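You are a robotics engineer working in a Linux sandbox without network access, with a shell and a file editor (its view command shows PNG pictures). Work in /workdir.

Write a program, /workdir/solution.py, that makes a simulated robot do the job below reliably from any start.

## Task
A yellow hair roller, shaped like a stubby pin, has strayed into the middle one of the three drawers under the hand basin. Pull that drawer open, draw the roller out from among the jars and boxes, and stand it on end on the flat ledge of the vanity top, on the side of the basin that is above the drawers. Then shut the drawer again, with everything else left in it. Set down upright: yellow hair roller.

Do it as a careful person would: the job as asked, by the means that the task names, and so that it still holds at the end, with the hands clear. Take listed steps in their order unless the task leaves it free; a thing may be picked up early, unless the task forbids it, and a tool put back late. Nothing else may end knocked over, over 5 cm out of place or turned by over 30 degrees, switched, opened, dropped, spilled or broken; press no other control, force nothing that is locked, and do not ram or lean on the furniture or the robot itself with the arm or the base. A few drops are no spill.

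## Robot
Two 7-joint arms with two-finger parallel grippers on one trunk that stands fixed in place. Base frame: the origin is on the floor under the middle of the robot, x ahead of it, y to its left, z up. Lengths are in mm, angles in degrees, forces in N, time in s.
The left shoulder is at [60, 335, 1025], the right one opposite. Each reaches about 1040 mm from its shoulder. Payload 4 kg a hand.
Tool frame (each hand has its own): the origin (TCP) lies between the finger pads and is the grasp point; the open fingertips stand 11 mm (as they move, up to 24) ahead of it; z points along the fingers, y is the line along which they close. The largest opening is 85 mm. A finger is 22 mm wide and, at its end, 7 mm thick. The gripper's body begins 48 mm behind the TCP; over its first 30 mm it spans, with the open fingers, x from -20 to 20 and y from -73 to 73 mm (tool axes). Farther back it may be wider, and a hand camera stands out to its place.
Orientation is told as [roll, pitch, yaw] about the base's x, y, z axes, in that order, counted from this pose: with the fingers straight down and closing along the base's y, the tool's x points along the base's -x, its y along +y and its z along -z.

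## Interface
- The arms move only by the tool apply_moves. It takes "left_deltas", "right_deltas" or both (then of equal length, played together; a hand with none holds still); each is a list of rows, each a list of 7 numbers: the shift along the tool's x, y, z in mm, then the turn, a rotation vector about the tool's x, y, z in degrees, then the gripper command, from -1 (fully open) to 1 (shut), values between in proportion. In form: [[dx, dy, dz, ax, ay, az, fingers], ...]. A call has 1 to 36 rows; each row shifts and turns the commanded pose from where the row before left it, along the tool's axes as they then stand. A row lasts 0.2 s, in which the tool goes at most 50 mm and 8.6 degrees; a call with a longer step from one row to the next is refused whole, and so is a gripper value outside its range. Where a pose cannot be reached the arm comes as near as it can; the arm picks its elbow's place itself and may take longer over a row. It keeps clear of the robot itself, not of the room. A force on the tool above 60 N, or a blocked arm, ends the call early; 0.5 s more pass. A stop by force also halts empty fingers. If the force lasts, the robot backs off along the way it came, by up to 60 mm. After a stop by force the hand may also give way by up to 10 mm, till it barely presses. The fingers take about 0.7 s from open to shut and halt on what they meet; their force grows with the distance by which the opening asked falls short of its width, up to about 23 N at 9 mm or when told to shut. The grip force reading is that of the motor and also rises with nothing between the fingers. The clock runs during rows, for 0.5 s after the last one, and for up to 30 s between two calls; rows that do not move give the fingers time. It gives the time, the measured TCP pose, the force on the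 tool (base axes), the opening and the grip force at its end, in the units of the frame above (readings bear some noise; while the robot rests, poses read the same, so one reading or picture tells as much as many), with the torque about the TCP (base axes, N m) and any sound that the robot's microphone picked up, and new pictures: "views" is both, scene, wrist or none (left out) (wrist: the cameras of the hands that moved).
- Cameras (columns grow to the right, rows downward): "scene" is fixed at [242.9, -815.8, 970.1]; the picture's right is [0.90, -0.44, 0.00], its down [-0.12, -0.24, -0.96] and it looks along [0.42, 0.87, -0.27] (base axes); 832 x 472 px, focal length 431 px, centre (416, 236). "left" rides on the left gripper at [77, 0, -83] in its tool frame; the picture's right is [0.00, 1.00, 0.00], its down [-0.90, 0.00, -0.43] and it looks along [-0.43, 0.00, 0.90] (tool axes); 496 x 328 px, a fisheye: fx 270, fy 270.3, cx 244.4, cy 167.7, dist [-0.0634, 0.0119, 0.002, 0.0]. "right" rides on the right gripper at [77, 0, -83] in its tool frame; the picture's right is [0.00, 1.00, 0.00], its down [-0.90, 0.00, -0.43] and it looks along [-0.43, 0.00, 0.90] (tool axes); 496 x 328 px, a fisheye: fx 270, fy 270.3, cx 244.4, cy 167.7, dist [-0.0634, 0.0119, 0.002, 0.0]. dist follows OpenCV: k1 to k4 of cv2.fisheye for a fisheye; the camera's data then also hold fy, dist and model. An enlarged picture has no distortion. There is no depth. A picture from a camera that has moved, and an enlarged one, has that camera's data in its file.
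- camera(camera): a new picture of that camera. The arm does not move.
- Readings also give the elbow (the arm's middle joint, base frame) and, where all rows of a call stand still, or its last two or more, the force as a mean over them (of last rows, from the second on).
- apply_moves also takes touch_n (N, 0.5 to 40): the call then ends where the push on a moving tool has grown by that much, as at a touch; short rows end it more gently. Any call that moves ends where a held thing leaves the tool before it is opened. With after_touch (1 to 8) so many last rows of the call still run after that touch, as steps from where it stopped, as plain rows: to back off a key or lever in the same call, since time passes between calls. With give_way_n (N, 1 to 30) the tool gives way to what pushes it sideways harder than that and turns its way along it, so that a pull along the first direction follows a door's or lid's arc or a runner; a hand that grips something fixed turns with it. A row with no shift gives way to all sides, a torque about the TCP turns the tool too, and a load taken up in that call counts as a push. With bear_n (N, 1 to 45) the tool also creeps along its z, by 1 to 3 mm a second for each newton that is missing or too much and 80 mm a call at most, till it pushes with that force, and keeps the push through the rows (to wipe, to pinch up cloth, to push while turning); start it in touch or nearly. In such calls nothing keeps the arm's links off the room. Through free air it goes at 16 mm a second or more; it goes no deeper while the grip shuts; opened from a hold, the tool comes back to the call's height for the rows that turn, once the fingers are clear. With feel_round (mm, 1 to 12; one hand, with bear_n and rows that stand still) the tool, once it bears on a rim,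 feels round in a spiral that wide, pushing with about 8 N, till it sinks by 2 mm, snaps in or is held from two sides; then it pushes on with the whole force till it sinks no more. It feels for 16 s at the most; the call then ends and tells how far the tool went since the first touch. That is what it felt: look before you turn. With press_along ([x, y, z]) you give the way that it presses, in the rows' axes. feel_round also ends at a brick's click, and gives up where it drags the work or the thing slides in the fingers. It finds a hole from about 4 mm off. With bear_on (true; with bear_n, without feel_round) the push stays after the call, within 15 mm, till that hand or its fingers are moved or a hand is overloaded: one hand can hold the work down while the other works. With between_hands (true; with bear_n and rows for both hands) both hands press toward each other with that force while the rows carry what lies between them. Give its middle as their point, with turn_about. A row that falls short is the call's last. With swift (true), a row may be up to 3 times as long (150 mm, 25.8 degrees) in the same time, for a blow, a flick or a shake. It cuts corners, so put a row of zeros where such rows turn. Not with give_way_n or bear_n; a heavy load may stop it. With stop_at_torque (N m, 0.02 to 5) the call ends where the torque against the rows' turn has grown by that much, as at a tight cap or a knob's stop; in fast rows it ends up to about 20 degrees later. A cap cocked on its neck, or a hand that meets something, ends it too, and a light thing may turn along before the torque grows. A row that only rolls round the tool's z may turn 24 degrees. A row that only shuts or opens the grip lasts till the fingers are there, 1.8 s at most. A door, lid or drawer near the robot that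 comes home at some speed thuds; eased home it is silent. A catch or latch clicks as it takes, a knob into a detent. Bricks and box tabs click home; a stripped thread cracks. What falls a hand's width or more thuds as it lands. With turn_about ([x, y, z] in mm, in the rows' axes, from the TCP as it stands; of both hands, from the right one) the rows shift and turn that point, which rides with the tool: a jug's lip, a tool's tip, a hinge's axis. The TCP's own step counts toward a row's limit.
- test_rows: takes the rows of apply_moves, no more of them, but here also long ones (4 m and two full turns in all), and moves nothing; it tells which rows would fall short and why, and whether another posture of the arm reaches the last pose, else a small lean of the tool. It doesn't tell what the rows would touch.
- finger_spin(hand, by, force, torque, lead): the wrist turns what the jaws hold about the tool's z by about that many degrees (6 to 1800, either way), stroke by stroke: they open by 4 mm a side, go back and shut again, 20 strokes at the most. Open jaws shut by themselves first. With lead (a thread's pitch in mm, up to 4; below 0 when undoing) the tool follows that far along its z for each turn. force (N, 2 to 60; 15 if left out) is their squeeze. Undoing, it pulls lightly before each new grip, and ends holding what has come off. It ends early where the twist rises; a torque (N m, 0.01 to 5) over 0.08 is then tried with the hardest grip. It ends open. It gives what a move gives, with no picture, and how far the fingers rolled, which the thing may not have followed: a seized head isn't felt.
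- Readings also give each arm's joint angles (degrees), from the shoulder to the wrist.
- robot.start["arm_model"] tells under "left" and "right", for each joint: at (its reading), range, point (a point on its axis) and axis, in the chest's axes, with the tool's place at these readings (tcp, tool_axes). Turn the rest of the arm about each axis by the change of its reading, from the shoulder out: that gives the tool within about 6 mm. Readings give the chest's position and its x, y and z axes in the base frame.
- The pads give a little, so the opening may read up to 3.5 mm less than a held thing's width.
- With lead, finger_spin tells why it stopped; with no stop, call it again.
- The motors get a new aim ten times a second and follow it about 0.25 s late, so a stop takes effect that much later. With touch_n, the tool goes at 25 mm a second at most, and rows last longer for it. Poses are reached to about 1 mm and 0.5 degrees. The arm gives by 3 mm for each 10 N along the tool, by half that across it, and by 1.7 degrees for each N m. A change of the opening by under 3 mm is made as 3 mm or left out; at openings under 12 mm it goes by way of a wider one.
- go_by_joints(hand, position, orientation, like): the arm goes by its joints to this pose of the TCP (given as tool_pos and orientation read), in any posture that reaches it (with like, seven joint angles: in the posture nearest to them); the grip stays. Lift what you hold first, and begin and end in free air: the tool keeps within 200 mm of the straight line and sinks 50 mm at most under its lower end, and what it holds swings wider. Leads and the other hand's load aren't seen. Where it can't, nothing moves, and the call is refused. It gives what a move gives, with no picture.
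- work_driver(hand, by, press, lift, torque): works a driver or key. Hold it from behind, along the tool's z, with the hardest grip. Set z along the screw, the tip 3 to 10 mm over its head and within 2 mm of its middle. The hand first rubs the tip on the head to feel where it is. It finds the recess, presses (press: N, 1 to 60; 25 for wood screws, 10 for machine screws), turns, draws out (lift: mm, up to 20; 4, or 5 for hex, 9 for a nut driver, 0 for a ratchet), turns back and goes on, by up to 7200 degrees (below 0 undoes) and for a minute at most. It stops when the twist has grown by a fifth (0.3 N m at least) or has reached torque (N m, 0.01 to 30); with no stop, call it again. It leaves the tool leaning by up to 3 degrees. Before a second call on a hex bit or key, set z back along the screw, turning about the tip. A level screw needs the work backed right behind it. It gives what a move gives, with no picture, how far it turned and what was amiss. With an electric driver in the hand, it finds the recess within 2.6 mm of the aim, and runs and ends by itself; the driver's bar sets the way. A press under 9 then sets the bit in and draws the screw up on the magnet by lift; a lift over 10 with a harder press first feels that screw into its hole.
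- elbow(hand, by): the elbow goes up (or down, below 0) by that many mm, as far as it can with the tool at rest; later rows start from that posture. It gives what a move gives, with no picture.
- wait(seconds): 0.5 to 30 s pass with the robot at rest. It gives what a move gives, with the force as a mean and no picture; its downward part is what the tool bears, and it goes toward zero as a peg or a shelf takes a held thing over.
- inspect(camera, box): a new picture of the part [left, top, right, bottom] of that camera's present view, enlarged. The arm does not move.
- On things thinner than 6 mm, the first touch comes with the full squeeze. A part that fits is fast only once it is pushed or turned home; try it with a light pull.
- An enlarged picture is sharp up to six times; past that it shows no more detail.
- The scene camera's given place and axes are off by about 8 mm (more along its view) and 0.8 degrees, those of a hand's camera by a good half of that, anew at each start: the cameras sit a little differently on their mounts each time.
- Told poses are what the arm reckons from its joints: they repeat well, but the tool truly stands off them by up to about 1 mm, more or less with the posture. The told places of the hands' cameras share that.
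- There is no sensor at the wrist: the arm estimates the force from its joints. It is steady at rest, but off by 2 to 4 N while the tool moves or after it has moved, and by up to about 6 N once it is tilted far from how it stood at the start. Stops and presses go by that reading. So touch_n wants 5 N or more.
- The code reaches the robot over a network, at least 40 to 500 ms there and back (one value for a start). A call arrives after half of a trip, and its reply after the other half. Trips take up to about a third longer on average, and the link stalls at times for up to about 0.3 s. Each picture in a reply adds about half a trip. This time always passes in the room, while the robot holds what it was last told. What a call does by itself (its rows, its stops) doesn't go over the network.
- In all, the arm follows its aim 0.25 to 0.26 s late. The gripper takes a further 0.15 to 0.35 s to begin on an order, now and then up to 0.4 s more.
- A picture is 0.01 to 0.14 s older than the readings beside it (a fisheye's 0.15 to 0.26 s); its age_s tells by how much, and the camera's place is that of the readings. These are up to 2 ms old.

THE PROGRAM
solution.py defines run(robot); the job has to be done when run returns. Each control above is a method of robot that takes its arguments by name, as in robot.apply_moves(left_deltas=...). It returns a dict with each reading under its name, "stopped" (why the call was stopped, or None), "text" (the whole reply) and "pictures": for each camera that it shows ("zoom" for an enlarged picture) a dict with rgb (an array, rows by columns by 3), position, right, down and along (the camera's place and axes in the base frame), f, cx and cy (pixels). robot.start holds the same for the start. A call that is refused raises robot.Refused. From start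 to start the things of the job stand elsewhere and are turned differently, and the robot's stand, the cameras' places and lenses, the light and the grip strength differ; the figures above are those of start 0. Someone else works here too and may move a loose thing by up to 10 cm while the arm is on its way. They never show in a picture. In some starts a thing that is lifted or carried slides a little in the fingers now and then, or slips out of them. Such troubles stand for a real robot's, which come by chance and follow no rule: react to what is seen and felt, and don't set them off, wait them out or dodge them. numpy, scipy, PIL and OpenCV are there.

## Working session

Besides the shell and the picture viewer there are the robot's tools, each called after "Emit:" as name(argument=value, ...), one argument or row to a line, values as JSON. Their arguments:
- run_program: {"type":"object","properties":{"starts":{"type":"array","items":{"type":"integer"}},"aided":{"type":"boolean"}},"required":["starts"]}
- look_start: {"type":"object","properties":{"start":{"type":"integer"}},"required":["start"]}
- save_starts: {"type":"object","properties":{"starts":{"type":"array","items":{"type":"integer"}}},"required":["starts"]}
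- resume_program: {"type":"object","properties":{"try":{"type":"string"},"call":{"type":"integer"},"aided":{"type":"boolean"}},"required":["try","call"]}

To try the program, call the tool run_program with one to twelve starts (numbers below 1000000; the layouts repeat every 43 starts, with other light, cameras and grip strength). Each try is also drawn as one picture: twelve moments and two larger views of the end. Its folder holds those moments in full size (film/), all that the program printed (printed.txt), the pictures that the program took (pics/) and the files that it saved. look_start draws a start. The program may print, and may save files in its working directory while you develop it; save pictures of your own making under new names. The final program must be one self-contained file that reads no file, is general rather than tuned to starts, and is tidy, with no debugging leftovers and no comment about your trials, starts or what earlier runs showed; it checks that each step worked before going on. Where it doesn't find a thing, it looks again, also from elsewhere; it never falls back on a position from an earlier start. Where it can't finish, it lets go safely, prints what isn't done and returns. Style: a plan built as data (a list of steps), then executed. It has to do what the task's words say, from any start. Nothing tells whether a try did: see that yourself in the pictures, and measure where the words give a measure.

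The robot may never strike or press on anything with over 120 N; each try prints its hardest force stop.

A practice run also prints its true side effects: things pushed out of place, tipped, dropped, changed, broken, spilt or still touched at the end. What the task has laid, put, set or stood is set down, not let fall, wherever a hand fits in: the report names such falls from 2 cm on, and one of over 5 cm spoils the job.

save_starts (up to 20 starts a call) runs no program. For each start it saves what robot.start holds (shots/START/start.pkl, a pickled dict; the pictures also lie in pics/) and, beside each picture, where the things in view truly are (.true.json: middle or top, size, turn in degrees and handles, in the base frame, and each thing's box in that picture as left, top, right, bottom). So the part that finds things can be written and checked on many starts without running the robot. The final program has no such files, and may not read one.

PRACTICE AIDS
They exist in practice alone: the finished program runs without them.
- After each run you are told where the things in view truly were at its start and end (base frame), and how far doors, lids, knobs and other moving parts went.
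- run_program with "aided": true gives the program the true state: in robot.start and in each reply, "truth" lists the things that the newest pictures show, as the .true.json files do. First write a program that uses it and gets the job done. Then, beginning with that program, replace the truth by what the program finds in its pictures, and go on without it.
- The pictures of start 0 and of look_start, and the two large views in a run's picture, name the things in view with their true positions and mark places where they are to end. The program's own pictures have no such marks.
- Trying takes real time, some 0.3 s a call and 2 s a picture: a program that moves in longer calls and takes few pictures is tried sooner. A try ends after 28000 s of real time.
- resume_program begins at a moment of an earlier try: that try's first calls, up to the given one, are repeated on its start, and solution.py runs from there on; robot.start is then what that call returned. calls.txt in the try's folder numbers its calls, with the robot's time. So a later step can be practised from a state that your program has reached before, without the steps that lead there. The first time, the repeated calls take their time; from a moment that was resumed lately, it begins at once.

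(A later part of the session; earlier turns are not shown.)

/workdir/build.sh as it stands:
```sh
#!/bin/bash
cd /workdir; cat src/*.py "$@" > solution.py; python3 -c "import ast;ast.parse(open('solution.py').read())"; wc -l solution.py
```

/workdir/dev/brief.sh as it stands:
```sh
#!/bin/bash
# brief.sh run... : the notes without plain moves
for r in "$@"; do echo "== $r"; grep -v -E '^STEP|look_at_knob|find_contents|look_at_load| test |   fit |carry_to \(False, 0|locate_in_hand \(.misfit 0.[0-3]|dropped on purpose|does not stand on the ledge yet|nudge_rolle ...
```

Emit:
run_program(
  starts=[43,44,45,47,48,50,52,54,55,56,62,65],
  aided=false,
)

```text
start 43: the program ran to its end; ended at 125 s after 83 calls; force stops 0; side effects: none; picture: runs/034_start43/film.png
truly, at the start (base frame, mm): vanity second drawer middle [813.0, 7.0, 344.0], slid to 0.0 (shut 0.0, open 288.0); vanity top top [881.0, -123.0, 780.0], turned -90.0 degrees
truly, at the end (base frame, mm): vanity second drawer middle [813.0, 7.0, 344.0], slid to 0.0 (shut 0.0, open 288.0); yellow hair roller middle [753.0, -114.0, 808.0], turned -8.0 degrees; vanity top top [881.0, -123.0, 780.0], turned -90.0 degrees; vanity top drawer middle [802.0, 7.0, 541.0], slid to 0.0 (shut 0.0, open 288.0); vanity door middle [682.0, 359.0, 372.0], turned to 0.0 degrees (shut 0.0, open 92.0)
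truly, parts that move: vanity second drawer slides from 0 (shut) to 288 (open) mm: 0 at the start, 0 to 288 on the way, 0 at the end; vanity top drawer slides from 0 (shut) to 288 (open) mm: 0 at the start, 0 to 0 on the way, 0 at the end; vanity door turns from 0 (shut) to 92 (open) degrees: 0 at the start, 0 to 0 on the way, 0 at the end; vanity lowest drawer slides from 0 (shut) to 288 (open) mm: 0 at the start, 0 to 0 on the way, 0 at the end; basin mixer lever turns from 0 (shut) to 26 (open) degrees: -0 at the start, -0 to -0 on the way, -0 at the end
The roller stands on the ledge and the drawer is shut.

start 44: the program ran to its end; ended at 120 s after 86 calls; force stops 0; side effects: none; picture: runs/034_start44/film.png
truly, at the start (base frame, mm): vanity second drawer middle [913.0, 57.0, 344.0], slid to 0.0 (shut 0.0, open 288.0); vanity top top [981.0, -73.0, 780.0], turned -90.0 degrees
truly, at the end (base frame, mm): vanity second drawer middle [913.0, 57.0, 344.0], slid to 0.0 (shut 0.0, open 288.0); yellow hair roller middle [852.0, -64.0, 808.0], turned -133.0 degrees; vanity top top [981.0, -73.0, 780.0], turned -90.0 degrees; vanity top drawer middle [902.0, 57.0, 541.0], slid to 0.0 (shut 0.0, open 288.0); vanity door middle [782.0, 409.0, 372.0], turned to 0.0 degrees (shut 0.0, open 92.0)
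truly, parts that move: vanity second drawer slides from 0 (shut) to 288 (open) mm: 0 at the start, 0 to 288 on the way, 0 at the end; vanity top drawer slides from 0 (shut) to 288 (open) mm: 0 at the start, 0 to 0 on the way, 0 at the end; vanity door turns from 0 (shut) to 92 (open) degrees: 0 at the start, 0 to 0 on the way, 0 at the end; vanity lowest drawer slides from 0 (shut) to 288 (open) mm: 0 at the start, 0 to 0 on the way, 0 at the end; basin mixer lever turns from 0 (shut) to 26 (open) degrees: -0 at the start, -0 to -0 on the way, -0 at the end
The roller stands on the ledge and the drawer is shut.

start 45: the program ran to its end; ended at 122 s after 82 calls; force stops 0; side effects: none; picture: runs/034_start45/film.png
truly, at the start (base frame, mm): vanity second drawer middle [813.0, 57.0, 344.0], slid to 0.0 (shut 0.0, open 288.0); vanity top top [881.0, -73.0, 780.0], turned -90.0 degrees
truly, at the end (base frame, mm): vanity second drawer middle [813.0, 57.0, 344.0], slid to 0.0 (shut 0.0, open 288.0); yellow hair roller middle [751.0, -64.0, 808.0], turned -158.0 degrees; vanity top top [881.0, -73.0, 780.0], turned -90.0 degrees; vanity top drawer middle [802.0, 57.0, 541.0], slid to 0.0 (shut 0.0, open 288.0); cotton buds middle [812.0, 56.0, 310.0], turned -87.0 degrees; vanity door middle [682.0, 409.0, 372.0], turned to 0.0 degrees (shut 0.0, open 92.0)
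truly, parts that move: vanity second drawer slides from 0 (shut) to 288 (open) mm: 0 at the start, 0 to 288 on the way, 0 at the end; vanity top drawer slides from 0 (shut) to 288 (open) mm: 0 at the start, 0 to 0 on the way, 0 at the end; vanity door turns from 0 (shut) to 92 (open) degrees: 0 at the start, 0 to 0 on the way, 0 at the end; vanity lowest drawer slides from 0 (shut) to 288 (open) mm: 0 at the start, 0 to 0 on the way, 0 at the end; basin mixer lever turns from 0 (shut) to 26 (open) degrees: -0 at the start, -0 to -0 on the way, -0 at the end
The roller stands on the ledge and the drawer is shut.

start 47: the program ran to its end; ended at 118 s after 82 calls; force stops 0; side effects: none; picture: runs/034_start47/film.png
truly, at the start (base frame, mm): vanity second drawer middle [813.0, 107.0, 344.0], slid to 0.0 (shut 0.0, open 288.0); vanity top top [881.0, -23.0, 780.0], turned -90.0 degrees
truly, at the end (base frame, mm): vanity second drawer middle [813.0, 107.0, 344.0], slid to 0.0 (shut 0.0, open 288.0); yellow hair roller middle [755.0, -15.0, 808.0], turned 97.0 degrees; vanity top top [881.0, -23.0, 780.0], turned -90.0 degrees; vanity top drawer middle [802.0, 107.0, 541.0], slid to 0.0 (shut 0.0, open 288.0); dental floss middle [852.0, 117.0, 507.0], turned -90.0 degrees; rose soap middle [864.0, 208.0, 510.0], turned -89.0 degrees; vanity door middle [682.0, 459.0, 372.0], turned to 0.0 degrees (shut 0.0, open 92.0)
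truly, parts that move: vanity second drawer slides from 0 (shut) to 288 (open) mm: 0 at the start, 0 to 288 on the way, 0 at the end; vanity top drawer slides from 0 (shut) to 288 (open) mm: 0 at the start, 0 to 0 on the way, 0 at the end; brown hair clip jaw turns from 0 (shut) to 40 (open) degrees: -0 at the start, -0 to -0 on the way, -0 at the end; vanity door turns from 0 (shut) to 92 (open) degrees: 0 at the start, 0 to 0 on the way, 0 at the end; vanity lowest drawer slides from 0 (shut) to 288 (open) mm: 0 at the start, 0 to 0 on the way, 0 at the end; basin mixer lever turns from 0 (shut) to 26 (open) degrees: -0 at the start, -0 to -0 on the way, -0 at the end
The roller stands on the ledge and the drawer is shut.

start 48: the program ran to its end; ended at 113 s after 81 calls; force stops 0; side effects: none; picture: runs/034_start48/film.png
truly, at the start (base frame, mm): vanity second drawer middle [913.0, 57.0, 344.0], slid to 0.0 (shut 0.0, open 288.0); vanity top top [981.0, -73.0, 780.0], turned -90.0 degrees
truly, at the end (base frame, mm): vanity second drawer middle [913.0, 57.0, 344.0], slid to 0.0 (shut 0.0, open 288.0); yellow hair roller middle [854.0, -63.0, 808.0], turned -52.0 degrees; vanity top top [981.0, -73.0, 780.0], turned -90.0 degrees; vanity top drawer middle [902.0, 57.0, 541.0], slid to 0.0 (shut 0.0, open 288.0); vanity door middle [782.0, 409.0, 372.0], turned to 0.0 degrees (shut 0.0, open 92.0)
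truly, parts that move: vanity second drawer slides from 0 (shut) to 288 (open) mm: 0 at the start, 0 to 288 on the way, 0 at the end; vanity top drawer slides from 0 (shut) to 288 (open) mm: 0 at the start, 0 to 0 on the way, 0 at the end; vanity door turns from 0 (shut) to 92 (open) degrees: 0 at the start, 0 to 0 on the way, 0 at the end; vanity lowest drawer slides from 0 (shut) to 288 (open) mm: 0 at the start, 0 to 0 on the way, 0 at the end; basin mixer lever turns from 0 (shut) to 26 (open) degrees: -0 at the start, -0 to -0 on the way, -0 at the end
The roller stands on the ledge and the drawer is shut.

start 50: the program ran to its end; ended at 119 s after 81 calls; force stops 0; side effects: none; picture: runs/034_start50/film.png
truly, at the start (base frame, mm): vanity second drawer middle [863.0, 57.0, 344.0], slid to 0.0 (shut 0.0, open 288.0); vanity top top [931.0, -73.0, 780.0], turned -90.0 degrees
truly, at the end (base frame, mm): vanity second drawer middle [863.0, 57.0, 344.0], slid to 0.0 (shut 0.0, open 288.0); yellow hair roller middle [805.0, -63.0, 808.0], turned -1.0 degrees; vanity top top [931.0, -73.0, 780.0], turned -90.0 degrees; vanity top drawer middle [852.0, 57.0, 541.0], slid to 0.0 (shut 0.0, open 288.0); vanity door middle [732.0, 409.0, 372.0], turned to 0.0 degrees (shut 0.0, open 92.0)
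truly, parts that move: vanity second drawer slides from 0 (shut) to 288 (open) mm: 0 at the start, 0 to 288 on the way, 0 at the end; vanity top drawer slides from 0 (shut) to 288 (open) mm: 0 at the start, 0 to 0 on the way, 0 at the end; vanity door turns from 0 (shut) to 92 (open) degrees: 0 at the start, 0 to 0 on the way, 0 at the end; vanity lowest drawer slides from 0 (shut) to 288 (open) mm: 0 at the start, 0 to 0 on the way, 0 at the end; basin mixer lever turns from 0 (shut) to 26 (open) degrees: -0 at the start, -0 to -0 on the way, -0 at the end
The roller stands on the ledge and the drawer is shut.

start 52: the program ran to its end; ended at 117 s after 82 calls; force stops 0; side effects: none; picture: runs/034_start52/film.png
truly, at the start (base frame, mm): vanity second drawer middle [813.0, 7.0, 344.0], slid to 0.0 (shut 0.0, open 288.0); vanity top top [881.0, -123.0, 780.0], turned -90.0 degrees
truly, at the end (base frame, mm): vanity second drawer middle [813.0, 7.0, 344.0], slid to 0.0 (shut 0.0, open 288.0); yellow hair roller middle [752.0, -112.0, 808.0], turned 41.0 degrees; vanity top top [881.0, -123.0, 780.0], turned -90.0 degrees; vanity top drawer middle [802.0, 7.0, 541.0], slid to 0.0 (shut 0.0, open 288.0); rose soap middle [864.0, 107.0, 510.0], turned -89.0 degrees; vanity door middle [682.0, 359.0, 372.0], turned to 0.0 degrees (shut 0.0, open 92.0)
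truly, parts that move: vanity second drawer slides from 0 (shut) to 288 (open) mm: 0 at the start, 0 to 288 on the way, 0 at the end; vanity top drawer slides from 0 (shut) to 288 (open) mm: 0 at the start, 0 to 0 on the way, 0 at the end; vanity door turns from 0 (shut) to 92 (open) degrees: 0 at the start, 0 to 0 on the way, 0 at the end; vanity lowest drawer slides from 0 (shut) to 288 (open) mm: 0 at the start, 0 to 0 on the way, 0 at the end; basin mixer lever turns from 0 (shut) to 26 (open) degrees: -0 at the start, -0 to -0 on the way, -0 at the end
The roller stands on the ledge and the drawer is shut.

start 54: the program ran to its end; ended at 105 s after 85 calls; force stops 0; side effects: none; picture: runs/034_start54/film.png
truly, at the start (base frame, mm): vanity second drawer middle [863.0, 107.0, 344.0], slid to 0.0 (shut 0.0, open 288.0); vanity top top [931.0, -23.0, 780.0], turned -90.0 degrees
truly, at the end (base frame, mm): vanity second drawer middle [863.0, 107.0, 344.0], slid to 0.0 (shut 0.0, open 288.0); yellow hair roller middle [801.0, -13.0, 808.0], turned 112.0 degrees; vanity top top [931.0, -23.0, 780.0], turned -90.0 degrees; vanity top drawer middle [852.0, 107.0, 541.0], slid to 0.0 (shut 0.0, open 288.0); vanity door middle [732.0, 459.0, 372.0], turned to 0.0 degrees (shut 0.0, open 92.0)
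truly, parts that move: vanity second drawer slides from 0 (shut) to 288 (open) mm: 0 at the start, 0 to 288 on the way, 0 at the end; vanity top drawer slides from 0 (shut) to 288 (open) mm: 0 at the start, 0 to 0 on the way, 0 at the end; vanity door turns from 0 (shut) to 92 (open) degrees: 0 at the start, 0 to 0 on the way, 0 at the end; vanity lowest drawer slides from 0 (shut) to 288 (open) mm: 0 at the start, 0 to 0 on the way, 0 at the end; basin mixer lever turns from 0 (shut) to 26 (open) degrees: -0 at the start, -0 to -0 on the way, -0 at the end
The roller stands on the ledge and the drawer is shut.

start 55: the program ran to its end; ended at 116 s after 81 calls; force stops 0; side effects: none; picture: runs/034_start55/film.png
truly, at the start (base frame, mm): vanity second drawer middle [863.0, 107.0, 344.0], slid to 0.0 (shut 0.0, open 288.0); vanity top top [931.0, -23.0, 780.0], turned -90.0 degrees
truly, at the end (base frame, mm): vanity second drawer middle [863.0, 107.0, 344.0], slid to 0.0 (shut 0.0, open 288.0); yellow hair roller middle [803.0, -12.0, 808.0], turned 82.0 degrees; vanity top top [931.0, -23.0, 780.0], turned -90.0 degrees; vanity top drawer middle [852.0, 107.0, 541.0], slid to 0.0 (shut 0.0, open 288.0); vanity door middle [732.0, 459.0, 372.0], turned to 0.0 degrees (shut 0.0, open 92.0)
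truly, parts that move: vanity second drawer slides from 0 (shut) to 288 (open) mm: 0 at the start, 0 to 288 on the way, 0 at the end; vanity top drawer slides from 0 (shut) to 288 (open) mm: 0 at the start, 0 to 0 on the way, 0 at the end; vanity door turns from 0 (shut) to 92 (open) degrees: 0 at the start, 0 to 0 on the way, 0 at the end; vanity lowest drawer slides from 0 (shut) to 288 (open) mm: 0 at the start, 0 to 0 on the way, 0 at the end; basin mixer lever turns from 0 (shut) to 26 (open) degrees: -0 at the start, -0 to -0 on the way, -0 at the end
The roller stands on the ledge and the drawer is shut.

start 56: the program ran to its end; ended at 118 s after 82 calls; force stops 0; side effects: none; picture: runs/034_start56/film.png
truly, at the start (base frame, mm): vanity second drawer middle [813.0, 57.0, 344.0], slid to 0.0 (shut 0.0, open 288.0); vanity top top [881.0, -73.0, 780.0], turned -90.0 degrees
truly, at the end (base frame, mm): vanity second drawer middle [813.0, 57.0, 344.0], slid to 0.0 (shut 0.0, open 288.0); yellow hair roller middle [754.0, -63.0, 808.0], turned -22.0 degrees; vanity top top [881.0, -73.0, 780.0], turned -90.0 degrees; vanity top drawer middle [802.0, 57.0, 541.0], slid to 0.0 (shut 0.0, open 288.0); vanity door middle [682.0, 409.0, 372.0], turned to 0.0 degrees (shut 0.0, open 92.0)
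truly, parts that move: vanity second drawer slides from 0 (shut) to 288 (open) mm: 0 at the start, 0 to 288 on the way, 0 at the end; vanity top drawer slides from 0 (shut) to 288 (open) mm: 0 at the start, 0 to 0 on the way, 0 at the end; vanity door turns from 0 (shut) to 92 (open) degrees: 0 at the start, 0 to 0 on the way, 0 at the end; vanity lowest drawer slides from 0 (shut) to 288 (open) mm: 0 at the start, 0 to 0 on the way, 0 at the end; basin mixer lever turns from 0 (shut) to 26 (open) degrees: -0 at the start, -0 to -0 on the way, -0 at the end
The roller stands on the ledge and the drawer is shut.

start 62: the program ran to its end; ended at 137 s after 82 calls; force stops 0; side effects: none; picture: runs/034_start62/film.png
truly, at the start (base frame, mm): vanity second drawer middle [863.0, 107.0, 344.0], slid to 0.0 (shut 0.0, open 288.0); vanity top top [931.0, -23.0, 780.0], turned -90.0 degrees
truly, at the end (base frame, mm): vanity second drawer middle [863.0, 107.0, 344.0], slid to 0.0 (shut 0.0, open 288.0); yellow hair roller middle [801.0, -12.0, 808.0], turned 34.0 degrees; vanity top top [931.0, -23.0, 780.0], turned -90.0 degrees; vanity top drawer middle [852.0, 107.0, 541.0], slid to 0.0 (shut 0.0, open 288.0); vanity door middle [732.0, 459.0, 372.0], turned to 0.0 degrees (shut 0.0, open 92.0)
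truly, parts that move: vanity second drawer slides from 0 (shut) to 288 (open) mm: 0 at the start, 0 to 288 on the way, 0 at the end; vanity top drawer slides from 0 (shut) to 288 (open) mm: 0 at the start, 0 to 0 on the way, 0 at the end; vanity lowest drawer slides from 0 (shut) to 288 (open) mm: 0 at the start, 0 to 0 on the way, 0 at the end; vanity door turns from 0 (shut) to 92 (open) degrees: 0 at the start, 0 to 0 on the way, 0 at the end; basin mixer lever turns from 0 (shut) to 26 (open) degrees: -0 at the start, -0 to -0 on the way, -0 at the end
The roller stands on the ledge and the drawer is shut.

start 65: the program ran to its end; ended at 120 s after 81 calls; force stops 0; side effects: none; picture: runs/034_start65/film.png
truly, at the start (base frame, mm): vanity second drawer middle [913.0, 57.0, 344.0], slid to 0.0 (shut 0.0, open 288.0); vanity top top [981.0, -73.0, 780.0], turned -90.0 degrees
truly, at the end (base frame, mm): vanity second drawer middle [913.0, 57.0, 344.0], slid to 0.0 (shut 0.0, open 288.0); yellow hair roller middle [854.0, -64.0, 808.0], turned 117.0 degrees; vanity top top [981.0, -73.0, 780.0], turned -90.0 degrees; vanity top drawer middle [902.0, 57.0, 541.0], slid to 0.0 (shut 0.0, open 288.0); vanity door middle [782.0, 409.0, 372.0], turned to 0.0 degrees (shut 0.0, open 92.0)
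truly, parts that move: vanity second drawer slides from 0 (shut) to 288 (open) mm: 0 at the start, 0 to 288 on the way, 0 at the end; vanity top drawer slides from 0 (shut) to 288 (open) mm: 0 at the start, 0 to 0 on the way, 0 at the end; vanity door turns from 0 (shut) to 92 (open) degrees: 0 at the start, 0 to 0 on the way, 0 at the end; vanity lowest drawer slides from 0 (shut) to 288 (open) mm: 0 at the start, 0 to 0 on the way, 0 at the end; basin mixer lever turns from 0 (shut) to 26 (open) degrees: -0 at the start, -0 to -0 on the way, -0 at the end
The roller stands on the ledge and the drawer is shut.
```

```bash
cd /workdir; for r in runs/034_*; do echo "$(basename $r) loc $(grep locate_roller $r/notes.txt | grep -o "misfit [0-9.]*" | cut -c8- | tr '\n' ' ') hover $(grep '   fit' $r/notes.txt | grep -o "misfit [0-9.]*" | cut -c8- | tr '\n' ' ') hand $(grep locate_in_hand $r/notes.txt | grep -o "misfit [0-9.]*" | cut -c8- | tr '\n' ' ') fails $(grep -c FAILED $r/notes.txt) maxF $(grep -o 'F \[[^]]*\]' $r/notes.txt | tr -d 'F[],' | awk '{f=sqrt($1*$1+$2*$2+$3*$3); if(f>m)m=f} END{printf "%.0f", m}') heard $(grep -o 'heard.*' $r/notes.txt | cut -c1-40 | tr '\n' ';')"; done; grep -v "test " runs/034_start44/notes.txt | tail -22 | cut -c1-170
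```

```text
034_start43 loc 0.24 0.22  hover 0.17  hand 0.25 0.13  fails 0 maxF 16 heard 
034_start44 loc 0.32 0.20  hover 0.20 0.17  hand 0.12 0.16  fails 0 maxF 8 heard 
034_start45 loc 0.25 0.26  hover 0.22  hand 0.11 0.13  fails 0 maxF 9 heard 
034_start47 loc 0.28 0.27  hover 0.13  hand 0.15 0.14  fails 0 maxF 12 heard 
034_start48 loc 0.33 0.23  hover 0.28  hand 0.13 0.09  fails 0 maxF 9 heard 
034_start50 loc 0.27 0.20  hover 0.15  hand 0.19 0.11  fails 0 maxF 9 heard 
034_start52 loc 0.25 0.30  hover 0.17  hand 0.16 0.16  fails 0 maxF 15 heard 
034_start54 loc 0.30 0.29  hover 0.26 0.19  hand 0.10 0.12  fails 0 maxF 7 heard 
034_start55 loc 0.18 0.22  hover 0.13  hand 0.13 0.13  fails 0 maxF 10 heard 
034_start56 loc 0.25 0.22  hover 0.16  hand 0.11 0.14  fails 0 maxF 8 heard 
034_start62 loc 0.25 0.26  hover 0.19  hand 0.13 0.15  fails 0 maxF 5 heard 
034_start65 loc 0.26 0.19  hover 0.25  hand 0.10 0.10  fails 0 maxF 8 heard heard: thud;
STEP check that it stands
STEP return to the drawer
    67 apply 32 t 91.2 [419.6, 58.2, 760.7] [-0.1, -24.9, 0.1] F [1.3, -0.5, -2.0] w 85.0 J [ 72  44  31 125  69  -2  59] 
    68 go_by 0 t 94.8 [420.0, 60.0, 760.0] [0.1, -25.1, 0.0] F [1.9, 0.8, -2.5] w 85.0 J [ 27  46 -32 124  97  41  42] 
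STEP take the knob again
    69 apply 6 t 96.7 [350.3, 56.7, 560.6] [-0.3, -21.1, 0.2] F [0.8, 0.5, -1.8] w 85.0 J [ 34  79 -29 121 127  54  10] 
   look_at_knob (array([460.6,  57.5, 371. ]), array([ 10.6,  -2.6, -10.5]), 'TRUE', None) cpu 0.1
    72 apply 5 t 98.7 [447.6, 57.7, 425.9] [0.1, -37.8, -0.1] F [1.2, 0.1, -0.7] w 85.0 J [ 37 100 -18  98 140  63   5] 
   look_at_knob (array([460.6,  57. , 371. ]), array([ 10.6,  -2.6, -10.5]), 'TRUE', None) cpu 0.1
    75 apply 1 t 100.4 [447.3, 57.8, 426.4] [0.1, -37.7, -0.1] F [1.4, 0.6, -1.3] w 56.6 J [ 37 100 -18  98 140  63   5] 
    76 apply 4 t 101.8 [459.3, 57.4, 372.7] [-0.1, -37.3, 0.0] F [1.5, 0.7, -0.9] w 56.6 J [ 36 106 -17  88 142  59   7] 
    77 apply 1 t 103.8 [458.8, 56.9, 372.6] [-0.1, -37.2, 0.0] F [0.9, -1.8, -1.4] w 31.2 J [ 36 106 -18  88 142  59   7] 
STEP push the drawer shut
    78 apply 18 t 108.0 [722.8, 57.0, 372.4] [1.2, -36.6, -0.5] F [-5.8, 1.1, 0.2] w 31.2 J [ 28 108  -6  43 104  21  57] 
    79 apply 24 t 112.4 [747.0, 57.2, 372.4] [1.5, -36.7, -0.4] F [-2.5, 0.0, -1.2] w 31.2 J [ 26 111 -10  34  94  22  74] stopped in row 19 (left hand): the force on the
    80 apply 8 t 114.0 [747.1, 57.2, 372.4] [1.5, -37.0, -0.4] F [-1.7, -1.8, -2.1] w 31.2 J [ 26 111  -9  34  94  22  72] stopped in row 5 (left hand): the force on the 
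    81 apply 1 t 115.4 [747.1, 57.2, 373.4] [1.5, -37.0, -0.4] F [1.7, 0.4, -1.8] w 56.6 J [ 26 111  -9  35  94  22  72] 
    82 apply 3 t 116.7 [737.1, 56.7, 426.4] [0.1, -38.0, -0.1] F [2.1, 0.0, -2.7] w 56.6 J [ 28 100  -2  52 112  20  46] 
    83 apply 1 t 118.1 [737.1, 56.8, 425.7] [0.2, -38.1, -0.1] F [1.2, -0.7, -3.4] w 85.0 J [ 28 100  -2  52 112  20  46] 
   look_at_knob (array([748.3,  57.2, 371. ]), array([ 10.6,  -2.6, -10.5]), 'TRUE', None) cpu 0.1
STEP withdraw the hand
    86 apply 5 t 120.3 [602.7, 58.3, 561.5] [-0.3, -35.1, -0.1] F [1.3, 0.2, -3.2] w 85.0 J [ 28  77 -13  95 131  37  24] 
```

```bash
cd /workdir; grep -B3 -A2 heard runs/034_start65/notes.txt | cut -c1-260; grep -l heard runs/03[234]*/notes.txt; for r in runs/03[234]_*; do grep -A1 "STEP push the drawer" $r/notes.txt | tail -1 | awk -v r=$(basename $r) '{print r, $6}' ; done | tr '\n' ' '
```

```text
    72 apply 1 t 103.2 [457.7, 57.7, 372.6] [0.1, -37.1, -0.1] F [-1.0, 1.3, 2.9] w 31.2 J [ 36 106 -17  88 142  59   7] 
STEP push the drawer shut
    73 apply 18 t 107.5 [721.3, 57.3, 372.6] [1.6, -36.5, -0.3] F [-5.1, 2.3, 5.5] w 31.2 J [ 28 108  -7  43 104  22  58] 
    74 apply 26 t 111.8 [745.7, 57.2, 372.7] [1.7, -36.8, -0.2] F [-2.7, -0.6, 3.2] w 31.2 J [ 26 111 -10  34  94  23  73] stopped in row 18 (left hand): the force on the tool changed by as much as was asked; the commanded pose now lies on the row's line, as f
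    75 apply 9 t 113.3 [745.7, 57.2, 372.6] [1.6, -36.8, -0.3] F [-1.6, 0.2, 2.2] w 31.2 J [ 26 111 -10  34  94  22  73] stopped in row 5 (left hand): the force on the tool changed by as much as was asked; the commanded pose now lies on the row's line, as far 
    76 apply 1 t 114.6 [746.1, 59.3, 372.7] [2.2, -36.7, -0.2] F [-1.0, 0.9, 1.9] w 56.2 J [ 26 111 -11  34  93  23  74] 
runs/032_start28/notes.txt
runs/032_start29/notes.txt
runs/033_start10/notes.txt
runs/034_start65/notes.txt
032_start24 [620.3, 032_start25 [669.9, 032_start26 [669.2, 032_start27 [668.0, 032_start28 [667.8, 032_start29 [668.9, 032_start30 [668.8, 032_start31 [621.4, 033_start1 [721.2, 033_start10 [622.8, 033_start3 [621.2, 033_start30 [669.0, 033_start5 [719.0, 033_start8 [668.7, 034_start43 [618.3, 034_start44 [722.8, 034_start45 [616.7, 034_start47 [617.0, 034_start48 [721.1, 034_start50 [670.8, 034_start52 [615.6, 034_start54 [670.4, 034_start55 [669.9, 034_start56 [619.9, 034_start62 [668.6, 034_start65 [721.3, 
```

```bash
cd /workdir; for f in runs/032_start28 runs/032_start29 runs/033_start10 runs/034_start65; do grep heard $f/notes.txt | sed 's/J \[[^]]*\]//; s/: the force on the tool changed.*as far//' | cut -c1-260; done; grep -A2 "STEP pull" runs/034_start65/notes.txt | cut -c1-200
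```

```text
    74 apply 26 t 96.0 [693.8, 7.2, 372.2] [-2.8, -37.9, 0.5] F [6.6, 2.9, 0.5] w 31.2  stopped in row 10 (left hand) along as the tool got heard: thud
    50 apply 29 t 65.6 [549.2, 9.1, 652.4] [-0.2, 28.0, 107.2] F [-0.3, -0.4, -2.1] w 0.0  stopped in row 13 (left hand): the held thing left the tool; the commanded pose is now the measured one heard: thud
    106 apply 26 t 155.0 [694.5, 107.3, 372.7] [-2.7, -37.5, 0.5] F [3.1, 0.3, -0.2] w 31.2  stopped in row 10 (left hand) along as the tool got heard: thud
    74 apply 24 t 99.5 [643.5, 57.2, 372.4] [2.0, -30.8, -1.0] F [3.1, -1.7, -2.8] w 31.3  stopped in row 8 (left hand) along as the tool got heard: thud
    74 apply 26 t 111.8 [745.7, 57.2, 372.7] [1.7, -36.8, -0.2] F [-2.7, -0.6, 3.2] w 31.2  stopped in row 18 (left hand) along as the tool got heard: thud
STEP pull the drawer open
    14 apply 19 t 24.2 [468.7, 57.6, 373.3] [-0.7, -38.2, 0.5] F [5.1, 0.3, -0.2] w 31.2 J [ 35 107 -18  87 143  60   7] 
    15 apply 8 t 26.4 [458.9, 57.8, 373.7] [-0.6, -38.4, 0.6] F [1.2, 0.6, 1.4] w 31.2 J [ 36 107 -18  88 143  61   6] stopped in row 7 (left hand): the force on the tool changed by as much as was ask
```

```bash
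cd /workdir; cat builddrop.sh; cat dev/drops.py | head -40; ./builddrop.sh 1 450 850
```

```text
#!/bin/bash
cd /workdir; sed "s/\[NDROPS\]/[$1]/; s/= RANGE/= ($2, $3)/" dev/drops.py > /tmp/drops.py; ./build.sh dev/shim.py /tmp/drops.py


# ======== development: after the first long carries, go back over the drawer and drop the roller
import random as _random
_DROPS = [NDROPS]; _RANGE = RANGE
_move = Hand.move
def _dropping_move(hand, *way, step=40.0):
    start = hand.pose
    _move(hand, *way, step=step)
    if step == 28 and way[-1].place[2] > 780 and start.place[2] < 600 and _DROPS[0] > 0:
        _DROPS[0] -= 1
        poses = subdivide([start, *way], 28, 7)[::-1]
        rnd = _random.Random(int(hand.reading['clock'] * 10))
        ok = [i for i, p in enumerate(poses) if _RANGE[0] < p.place[2] < _RANGE[1] and i > 0]
        hand.push(*poses[1:rnd.choice(ok) + 1], step=30)
        _note('DROP at', hand.pose.place)
        hand.fingers(hand.opening + 7); hand.fingers(0)
        raise Trouble('dropped on purpose')
Hand.move = _dropping_move
1288 solution.py
```

Emit:
run_program(
  starts=[46,49,51,53,57,64],
  aided=true,
)

```text
start 46: the program ran to its end; ended at 198 s after 140 calls; force stops 0; side effects: none; picture: runs/035_start46/film.png
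truly, at the start (base frame, mm): vanity second drawer middle [813.0, 7.0, 344.0], slid to 0.0 (shut 0.0, open 288.0); vanity top top [881.0, -123.0, 780.0], turned -90.0 degrees
truly, at the end (base frame, mm): vanity second drawer middle [813.0, 7.0, 344.0], slid to 0.0 (shut 0.0, open 288.0); yellow hair roller middle [751.0, -113.0, 808.0], turned 128.0 degrees; vanity top top [881.0, -123.0, 780.0], turned -90.0 degrees; vanity top drawer middle [802.0, 7.0, 541.0], slid to 0.0 (shut 0.0, open 288.0); vanity door middle [682.0, 359.0, 372.0], turned to 0.0 degrees (shut 0.0, open 92.0)
truly, parts that move: vanity second drawer slides from 0 (shut) to 288 (open) mm: 0 at the start, 0 to 288 on the way, 0 at the end; vanity top drawer slides from 0 (shut) to 288 (open) mm: 0 at the start, 0 to 0 on the way, 0 at the end; vanity door turns from 0 (shut) to 92 (open) degrees: 0 at the start, 0 to 0 on the way, 0 at the end; vanity lowest drawer slides from 0 (shut) to 288 (open) mm: 0 at the start, 0 to 0 on the way, 0 at the end; basin mixer lever turns from 0 (shut) to 26 (open) degrees: -0 at the start, -0 to -0 on the way, -0 at the end
Could not carry it to the ledge: dropped on purpose.
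Could not grasp the roller: the roller does not look as it did.
The roller stands on the ledge and the drawer is shut.

start 49: the program ran to its end; ended at 229 s after 156 calls; force stops 0; side effects: none; picture: runs/035_start49/film.png
truly, at the start (base frame, mm): vanity second drawer middle [863.0, 107.0, 344.0], slid to 0.0 (shut 0.0, open 288.0); vanity top top [931.0, -23.0, 780.0], turned -90.0 degrees
truly, at the end (base frame, mm): vanity second drawer middle [863.0, 107.0, 344.0], slid to 0.0 (shut 0.0, open 288.0); yellow hair roller middle [799.0, -13.0, 808.0], turned 123.0 degrees; vanity top top [931.0, -23.0, 780.0], turned -90.0 degrees; vanity top drawer middle [852.0, 107.0, 541.0], slid to 0.0 (shut 0.0, open 288.0); vanity door middle [732.0, 459.0, 372.0], turned to 0.0 degrees (shut 0.0, open 92.0)
truly, parts that move: vanity second drawer slides from 0 (shut) to 288 (open) mm: 0 at the start, 0 to 288 on the way, 0 at the end; vanity top drawer slides from 0 (shut) to 288 (open) mm: 0 at the start, 0 to 0 on the way, 0 at the end; vanity door turns from 0 (shut) to 92 (open) degrees: 0 at the start, 0 to 0 on the way, 0 at the end; vanity lowest drawer slides from 0 (shut) to 288 (open) mm: 0 at the start, 0 to 0 on the way, 0 at the end; basin mixer lever turns from 0 (shut) to 26 (open) degrees: -0 at the start, -0 to -0 on the way, -0 at the end
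Could not carry it to the ledge: dropped on purpose.
Could not check that it stands: the roller does not stand on the ledge yet.
The roller stands on the ledge and the drawer is shut.

start 51: the program ran to its end; ended at 161 s after 112 calls; force stops 0; side effects: none; picture: runs/035_start51/film.png
truly, at the start (base frame, mm): vanity second drawer middle [863.0, 7.0, 344.0], slid to 0.0 (shut 0.0, open 288.0); vanity top top [931.0, -123.0, 780.0], turned -90.0 degrees
truly, at the end (base frame, mm): vanity second drawer middle [863.0, 7.0, 344.0], slid to 0.0 (shut 0.0, open 288.0); yellow hair roller middle [798.0, -113.0, 808.0], turned -101.0 degrees; vanity top top [931.0, -123.0, 780.0], turned -90.0 degrees; vanity top drawer middle [852.0, 7.0, 541.0], slid to 0.0 (shut 0.0, open 288.0); vanity door middle [732.0, 359.0, 372.0], turned to 0.0 degrees (shut 0.0, open 92.0)
truly, parts that move: vanity second drawer slides from 0 (shut) to 288 (open) mm: 0 at the start, 0 to 288 on the way, 0 at the end; vanity top drawer slides from 0 (shut) to 288 (open) mm: 0 at the start, 0 to 0 on the way, 0 at the end; vanity door turns from 0 (shut) to 92 (open) degrees: 0 at the start, 0 to 0 on the way, 0 at the end; vanity lowest drawer slides from 0 (shut) to 288 (open) mm: 0 at the start, 0 to 0 on the way, 0 at the end; basin mixer lever turns from 0 (shut) to 26 (open) degrees: -0 at the start, -0 to -0 on the way, -0 at the end
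Could not carry it to the ledge: dropped on purpose.
The roller stands on the ledge and the drawer is shut.

start 53: the program ran to its end; ended at 265 s after 151 calls; force stops 0; side effects: none; picture: runs/035_start53/film.png
truly, at the start (base frame, mm): vanity second drawer middle [813.0, 57.0, 344.0], slid to 0.0 (shut 0.0, open 288.0); vanity top top [881.0, -73.0, 780.0], turned -90.0 degrees
truly, at the end (base frame, mm): vanity second drawer middle [813.0, 57.0, 344.0], slid to 0.0 (shut 0.0, open 288.0); yellow hair roller middle [753.0, -64.0, 808.0], turned -173.0 degrees; vanity top top [881.0, -73.0, 780.0], turned -90.0 degrees; vanity top drawer middle [802.0, 57.0, 541.0], slid to 0.0 (shut 0.0, open 288.0); vanity door middle [682.0, 409.0, 372.0], turned to 0.0 degrees (shut 0.0, open 92.0)
truly, parts that move: vanity second drawer slides from 0 (shut) to 288 (open) mm: 0 at the start, 0 to 288 on the way, 0 at the end; vanity top drawer slides from 0 (shut) to 288 (open) mm: 0 at the start, 0 to 0 on the way, 0 at the end; vanity door turns from 0 (shut) to 92 (open) degrees: 0 at the start, 0 to 0 on the way, 0 at the end; vanity lowest drawer slides from 0 (shut) to 288 (open) mm: 0 at the start, 0 to 0 on the way, 0 at the end; basin mixer lever turns from 0 (shut) to 26 (open) degrees: -0 at the start, -0 to -0 on the way, -0 at the end
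Could not carry it to the ledge: dropped on purpose.
Could not grasp the roller: the roller does not look as it did.
The roller stands on the ledge and the drawer is shut.

start 57: the program ran to its end; ended at 150 s after 121 calls; force stops 0; side effects: none; picture: runs/035_start57/film.png
truly, at the start (base frame, mm): vanity second drawer middle [863.0, 57.0, 344.0], slid to 0.0 (shut 0.0, open 288.0); vanity top top [931.0, -73.0, 780.0], turned -90.0 degrees
truly, at the end (base frame, mm): vanity second drawer middle [863.0, 57.0, 344.0], slid to 0.0 (shut 0.0, open 288.0); yellow hair roller middle [803.0, -63.0, 808.0], turned -62.0 degrees; vanity top top [931.0, -73.0, 780.0], turned -90.0 degrees; vanity top drawer middle [852.0, 57.0, 541.0], slid to 0.0 (shut 0.0, open 288.0); vanity door middle [732.0, 409.0, 372.0], turned to 0.0 degrees (shut 0.0, open 92.0)
truly, parts that move: vanity second drawer slides from 0 (shut) to 288 (open) mm: 0 at the start, 0 to 288 on the way, 0 at the end; vanity top drawer slides from 0 (shut) to 288 (open) mm: 0 at the start, 0 to 0 on the way, 0 at the end; vanity door turns from 0 (shut) to 92 (open) degrees: 0 at the start, 0 to 0 on the way, 0 at the end; vanity lowest drawer slides from 0 (shut) to 288 (open) mm: 0 at the start, 0 to 0 on the way, 0 at the end; basin mixer lever turns from 0 (shut) to 26 (open) degrees: -0 at the start, -0 to -0 on the way, -0 at the end
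Could not carry it to the ledge: dropped on purpose.
The roller stands on the ledge and the drawer is shut.

start 64: the program ran to its end; ended at 353 s after 248 calls; force stops 0; side effects: yellow hair roller was dropped, not set down; picture: runs/035_start64/film.png
truly, at the start (base frame, mm): vanity second drawer middle [913.0, 57.0, 344.0], slid to 0.0 (shut 0.0, open 288.0); vanity top top [981.0, -73.0, 780.0], turned -90.0 degrees
truly, at the end (base frame, mm): vanity second drawer middle [913.0, 57.0, 344.0], slid to 0.0 (shut 0.0, open 288.0); yellow hair roller middle [849.0, -63.0, 808.0], turned 113.0 degrees; vanity top top [981.0, -73.0, 780.0], turned -90.0 degrees; vanity top drawer middle [902.0, 57.0, 541.0], slid to 0.0 (shut 0.0, open 288.0); vanity door middle [782.0, 409.0, 372.0], turned to 0.0 degrees (shut 0.0, open 92.0)
truly, parts that move: vanity second drawer slides from 0 (shut) to 288 (open) mm: 0 at the start, 0 to 288 on the way, 0 at the end; vanity top drawer slides from 0 (shut) to 288 (open) mm: 0 at the start, 0 to 0 on the way, 0 at the end; vanity door turns from 0 (shut) to 92 (open) degrees: 0 at the start, 0 to 0 on the way, 0 at the end; vanity lowest drawer slides from 0 (shut) to 288 (open) mm: 0 at the start, 0 to 0 on the way, 0 at the end; basin mixer lever turns from 0 (shut) to 26 (open) degrees: -0 at the start, -0 to -0 on the way, -0 at the end; brown hair clip jaw turns from 0 (shut) to 40 (open) degrees: -0 at the start, -0 to -0 on the way, -0 at the end
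Could not carry it to the ledge: stopped in row 18 (left hand): the held thing left the tool; the commanded pose is now the measured one.
Could not carry it to the ledge: stopped in row 17 (left hand): the held thing left the tool; the commanded pose is now the measured one.
Could not grasp the roller: there was no room for the fingers round the roller.
Could not grasp the roller: there was no room for the fingers round the roller.
Could not carry it to the ledge: stopped in row 6 (left hand): the held thing left the tool; the commanded pose is now the measured one.
Could not carry it to the ledge: stopped in row 7 (left hand): the held thing left the tool; the commanded pose is now the measured one.
Could not set it down: the roller has turned in the fingers.
The roller stands on the ledge and the drawer is shut.
```

```bash
cd /workdir; W=170 dev/brief.sh 035_start64 035_start46 035_start53; grep -c "DROP at" runs/035_start64/notes.txt; grep -n "DROP at\|heard" runs/035_start64/notes.txt | sed 's/J \[[^]]*\]//; s/F \[[^]]*\]//; s/; the commanded.*measured one//' | cut -c1-200
```

```text
== 035_start64
 loc a[ 0 0 100], rel, [112, -112, -52], 0.19, 3 t0
 hold c[-5. 0. 27] a[ 50 0 -87], open 48 cost 8, clear, ([6])) 
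FAILED carry it to the ledge : stopped in row 18 the held thing left the tool
 loc a[-28 96 0], rel, [123, -71, -67], 0.40, 3 t90
 look_at_end 0.01 
 hold c[-5 1 17] a[-95 19 -25], open 56 cost 15, clear, ([5])) 
FAILED carry it to the ledge : stopped in row 17 the held thing left the tool
 loc a[31 95 0], rel, [228, -116, -67], 0.29, 3 t90
FAILED grasp the roller : NUDGE
 loc a[32 95 0], rel, [208, -114, -67], 0.29, 3 t90
FAILED grasp the roller : NUDGE
 loc a[34 94 0], rel, [188, -106, -67], 0.30, 3 t90
 hold c[-9. -3 21] a[ 90 37 -24], open 50 cost 27, clear, ([3])) 
FAILED carry it to the ledge : stopped in row 6 the held thing left the tool
 loc a[ -8 100 0], rel, [198, -104, -67], 0.29, 3 t90
 hold c[-15 0. 25] a[ 93 0 -37], open 36 cost 14, clear, ([7])) 
FAILED carry it to the ledge : stopped in row 7 the held thing left the tool
 loc a[ 4 100 0], rel, [202, -103, -67], 0.29, 3 t90
 hold c[ 1 0 19] a[-80 -37 -46], open 64 cost 22, clear, ([8])) 
 to c[852 -61 808] a[ 0 0 100] [ 8., -59., 0.], head 7)) 
FAILED set it down : the roller has turned in the fingers
 to c[852 -61 808] a[ 0 0 100] [ 0., -48., 0.], head 0)) 
 loc a[ 0 0 100], rel, [392, -118, 438], 0.23, 2 t0
== 035_start46
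 loc a[ 0 0 100], rel, [104, -101, -52], 0.21, 3 t0
 hold c[-1. 0. 16] a[ 50 0 -87], open 48 cost 2, clear, ([12])) 
DROP at [499 -90 625]
 loc a[-13 99 0], rel, [130, -72, -67], 0.43, 3 t90
 look_at_end 0.02 
 hold c[ 5 0. 17] a[ 97 0 -26], open 48 cost 8, clear, ([7])) 
FAILED grasp the roller : the roller does not look as it did
 loc a[-13 99 0], rel, [130, -72, -67], 0.44, 3 t90
 look_at_end 0.01 
 hold c[-5 0. 17] a[-97 0 -26], open 48 cost 8, clear, ([5])) 
 to c[ 753 -112 808] a[ 0 0 100] [ 20., -73., 0.], head 15)) 
 loc a[ 0 0 100], rel, [392, -119, 438], 0.22, 2 t0
== 035_start53
 loc a[ 0 0 100], rel, [121, -111, -52], 0.20, 3 t0
 hold c[-1 0. 13] a[ 60 0 -80], open 48 cost 1, clear, ([14])) 
DROP at [502 -42 604]
 loc a[-39 92 0], rel, [110, -91, -67], 0.34, 3 t90
 look_at_end 0.01 
 hold c[-2. 0. 19.] a[100 0 0], open 48 cost 6, clear, ([5.])) 
FAILED grasp the roller : the roller does not look as it did
 loc a[-39 92 0], rel, [110, -91, -67], 0.34, 3 t90
 look_at_end 0.00 
 hold c[-1 0 19] a[ 90 -37 -24], open 50 cost 25, clear, ([3])) 
 to c[754 -63 808] a[ 0 0 100] [ -9., -74., 0.], head 173)) 
 loc a[ 0 0 100], rel, [391, -121, 438], 0.19, 2 t0
0
41:    48 apply 24 t 69.5 [599.9, -40.6, 607.8] [1.1, 27.5, 84.8]  w 0.0  stopped in row 18 (left hand): the held thing left the tool heard: thud
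66:    80 apply 35 t 109.5 [598.8, -39.6, 740.6] [-24.8, -2.6, 66.7]  w 0.0  stopped in row 17 (left hand): the held thing left the tool heard: thud
121:    148 apply 36 t 207.0 [646.2, -33.9, 497.0] [9.0, -18.2, -90.0]  w 0.0  stopped in row 6 (left hand): the held thing left the tool heard: thud
147:    180 apply 36 t 255.6 [638.2, -27.2, 522.1] [7.9, -21.9, -88.1]  w 0.0  stopped in row 7 (left hand): the held thing left the tool heard: thud
```

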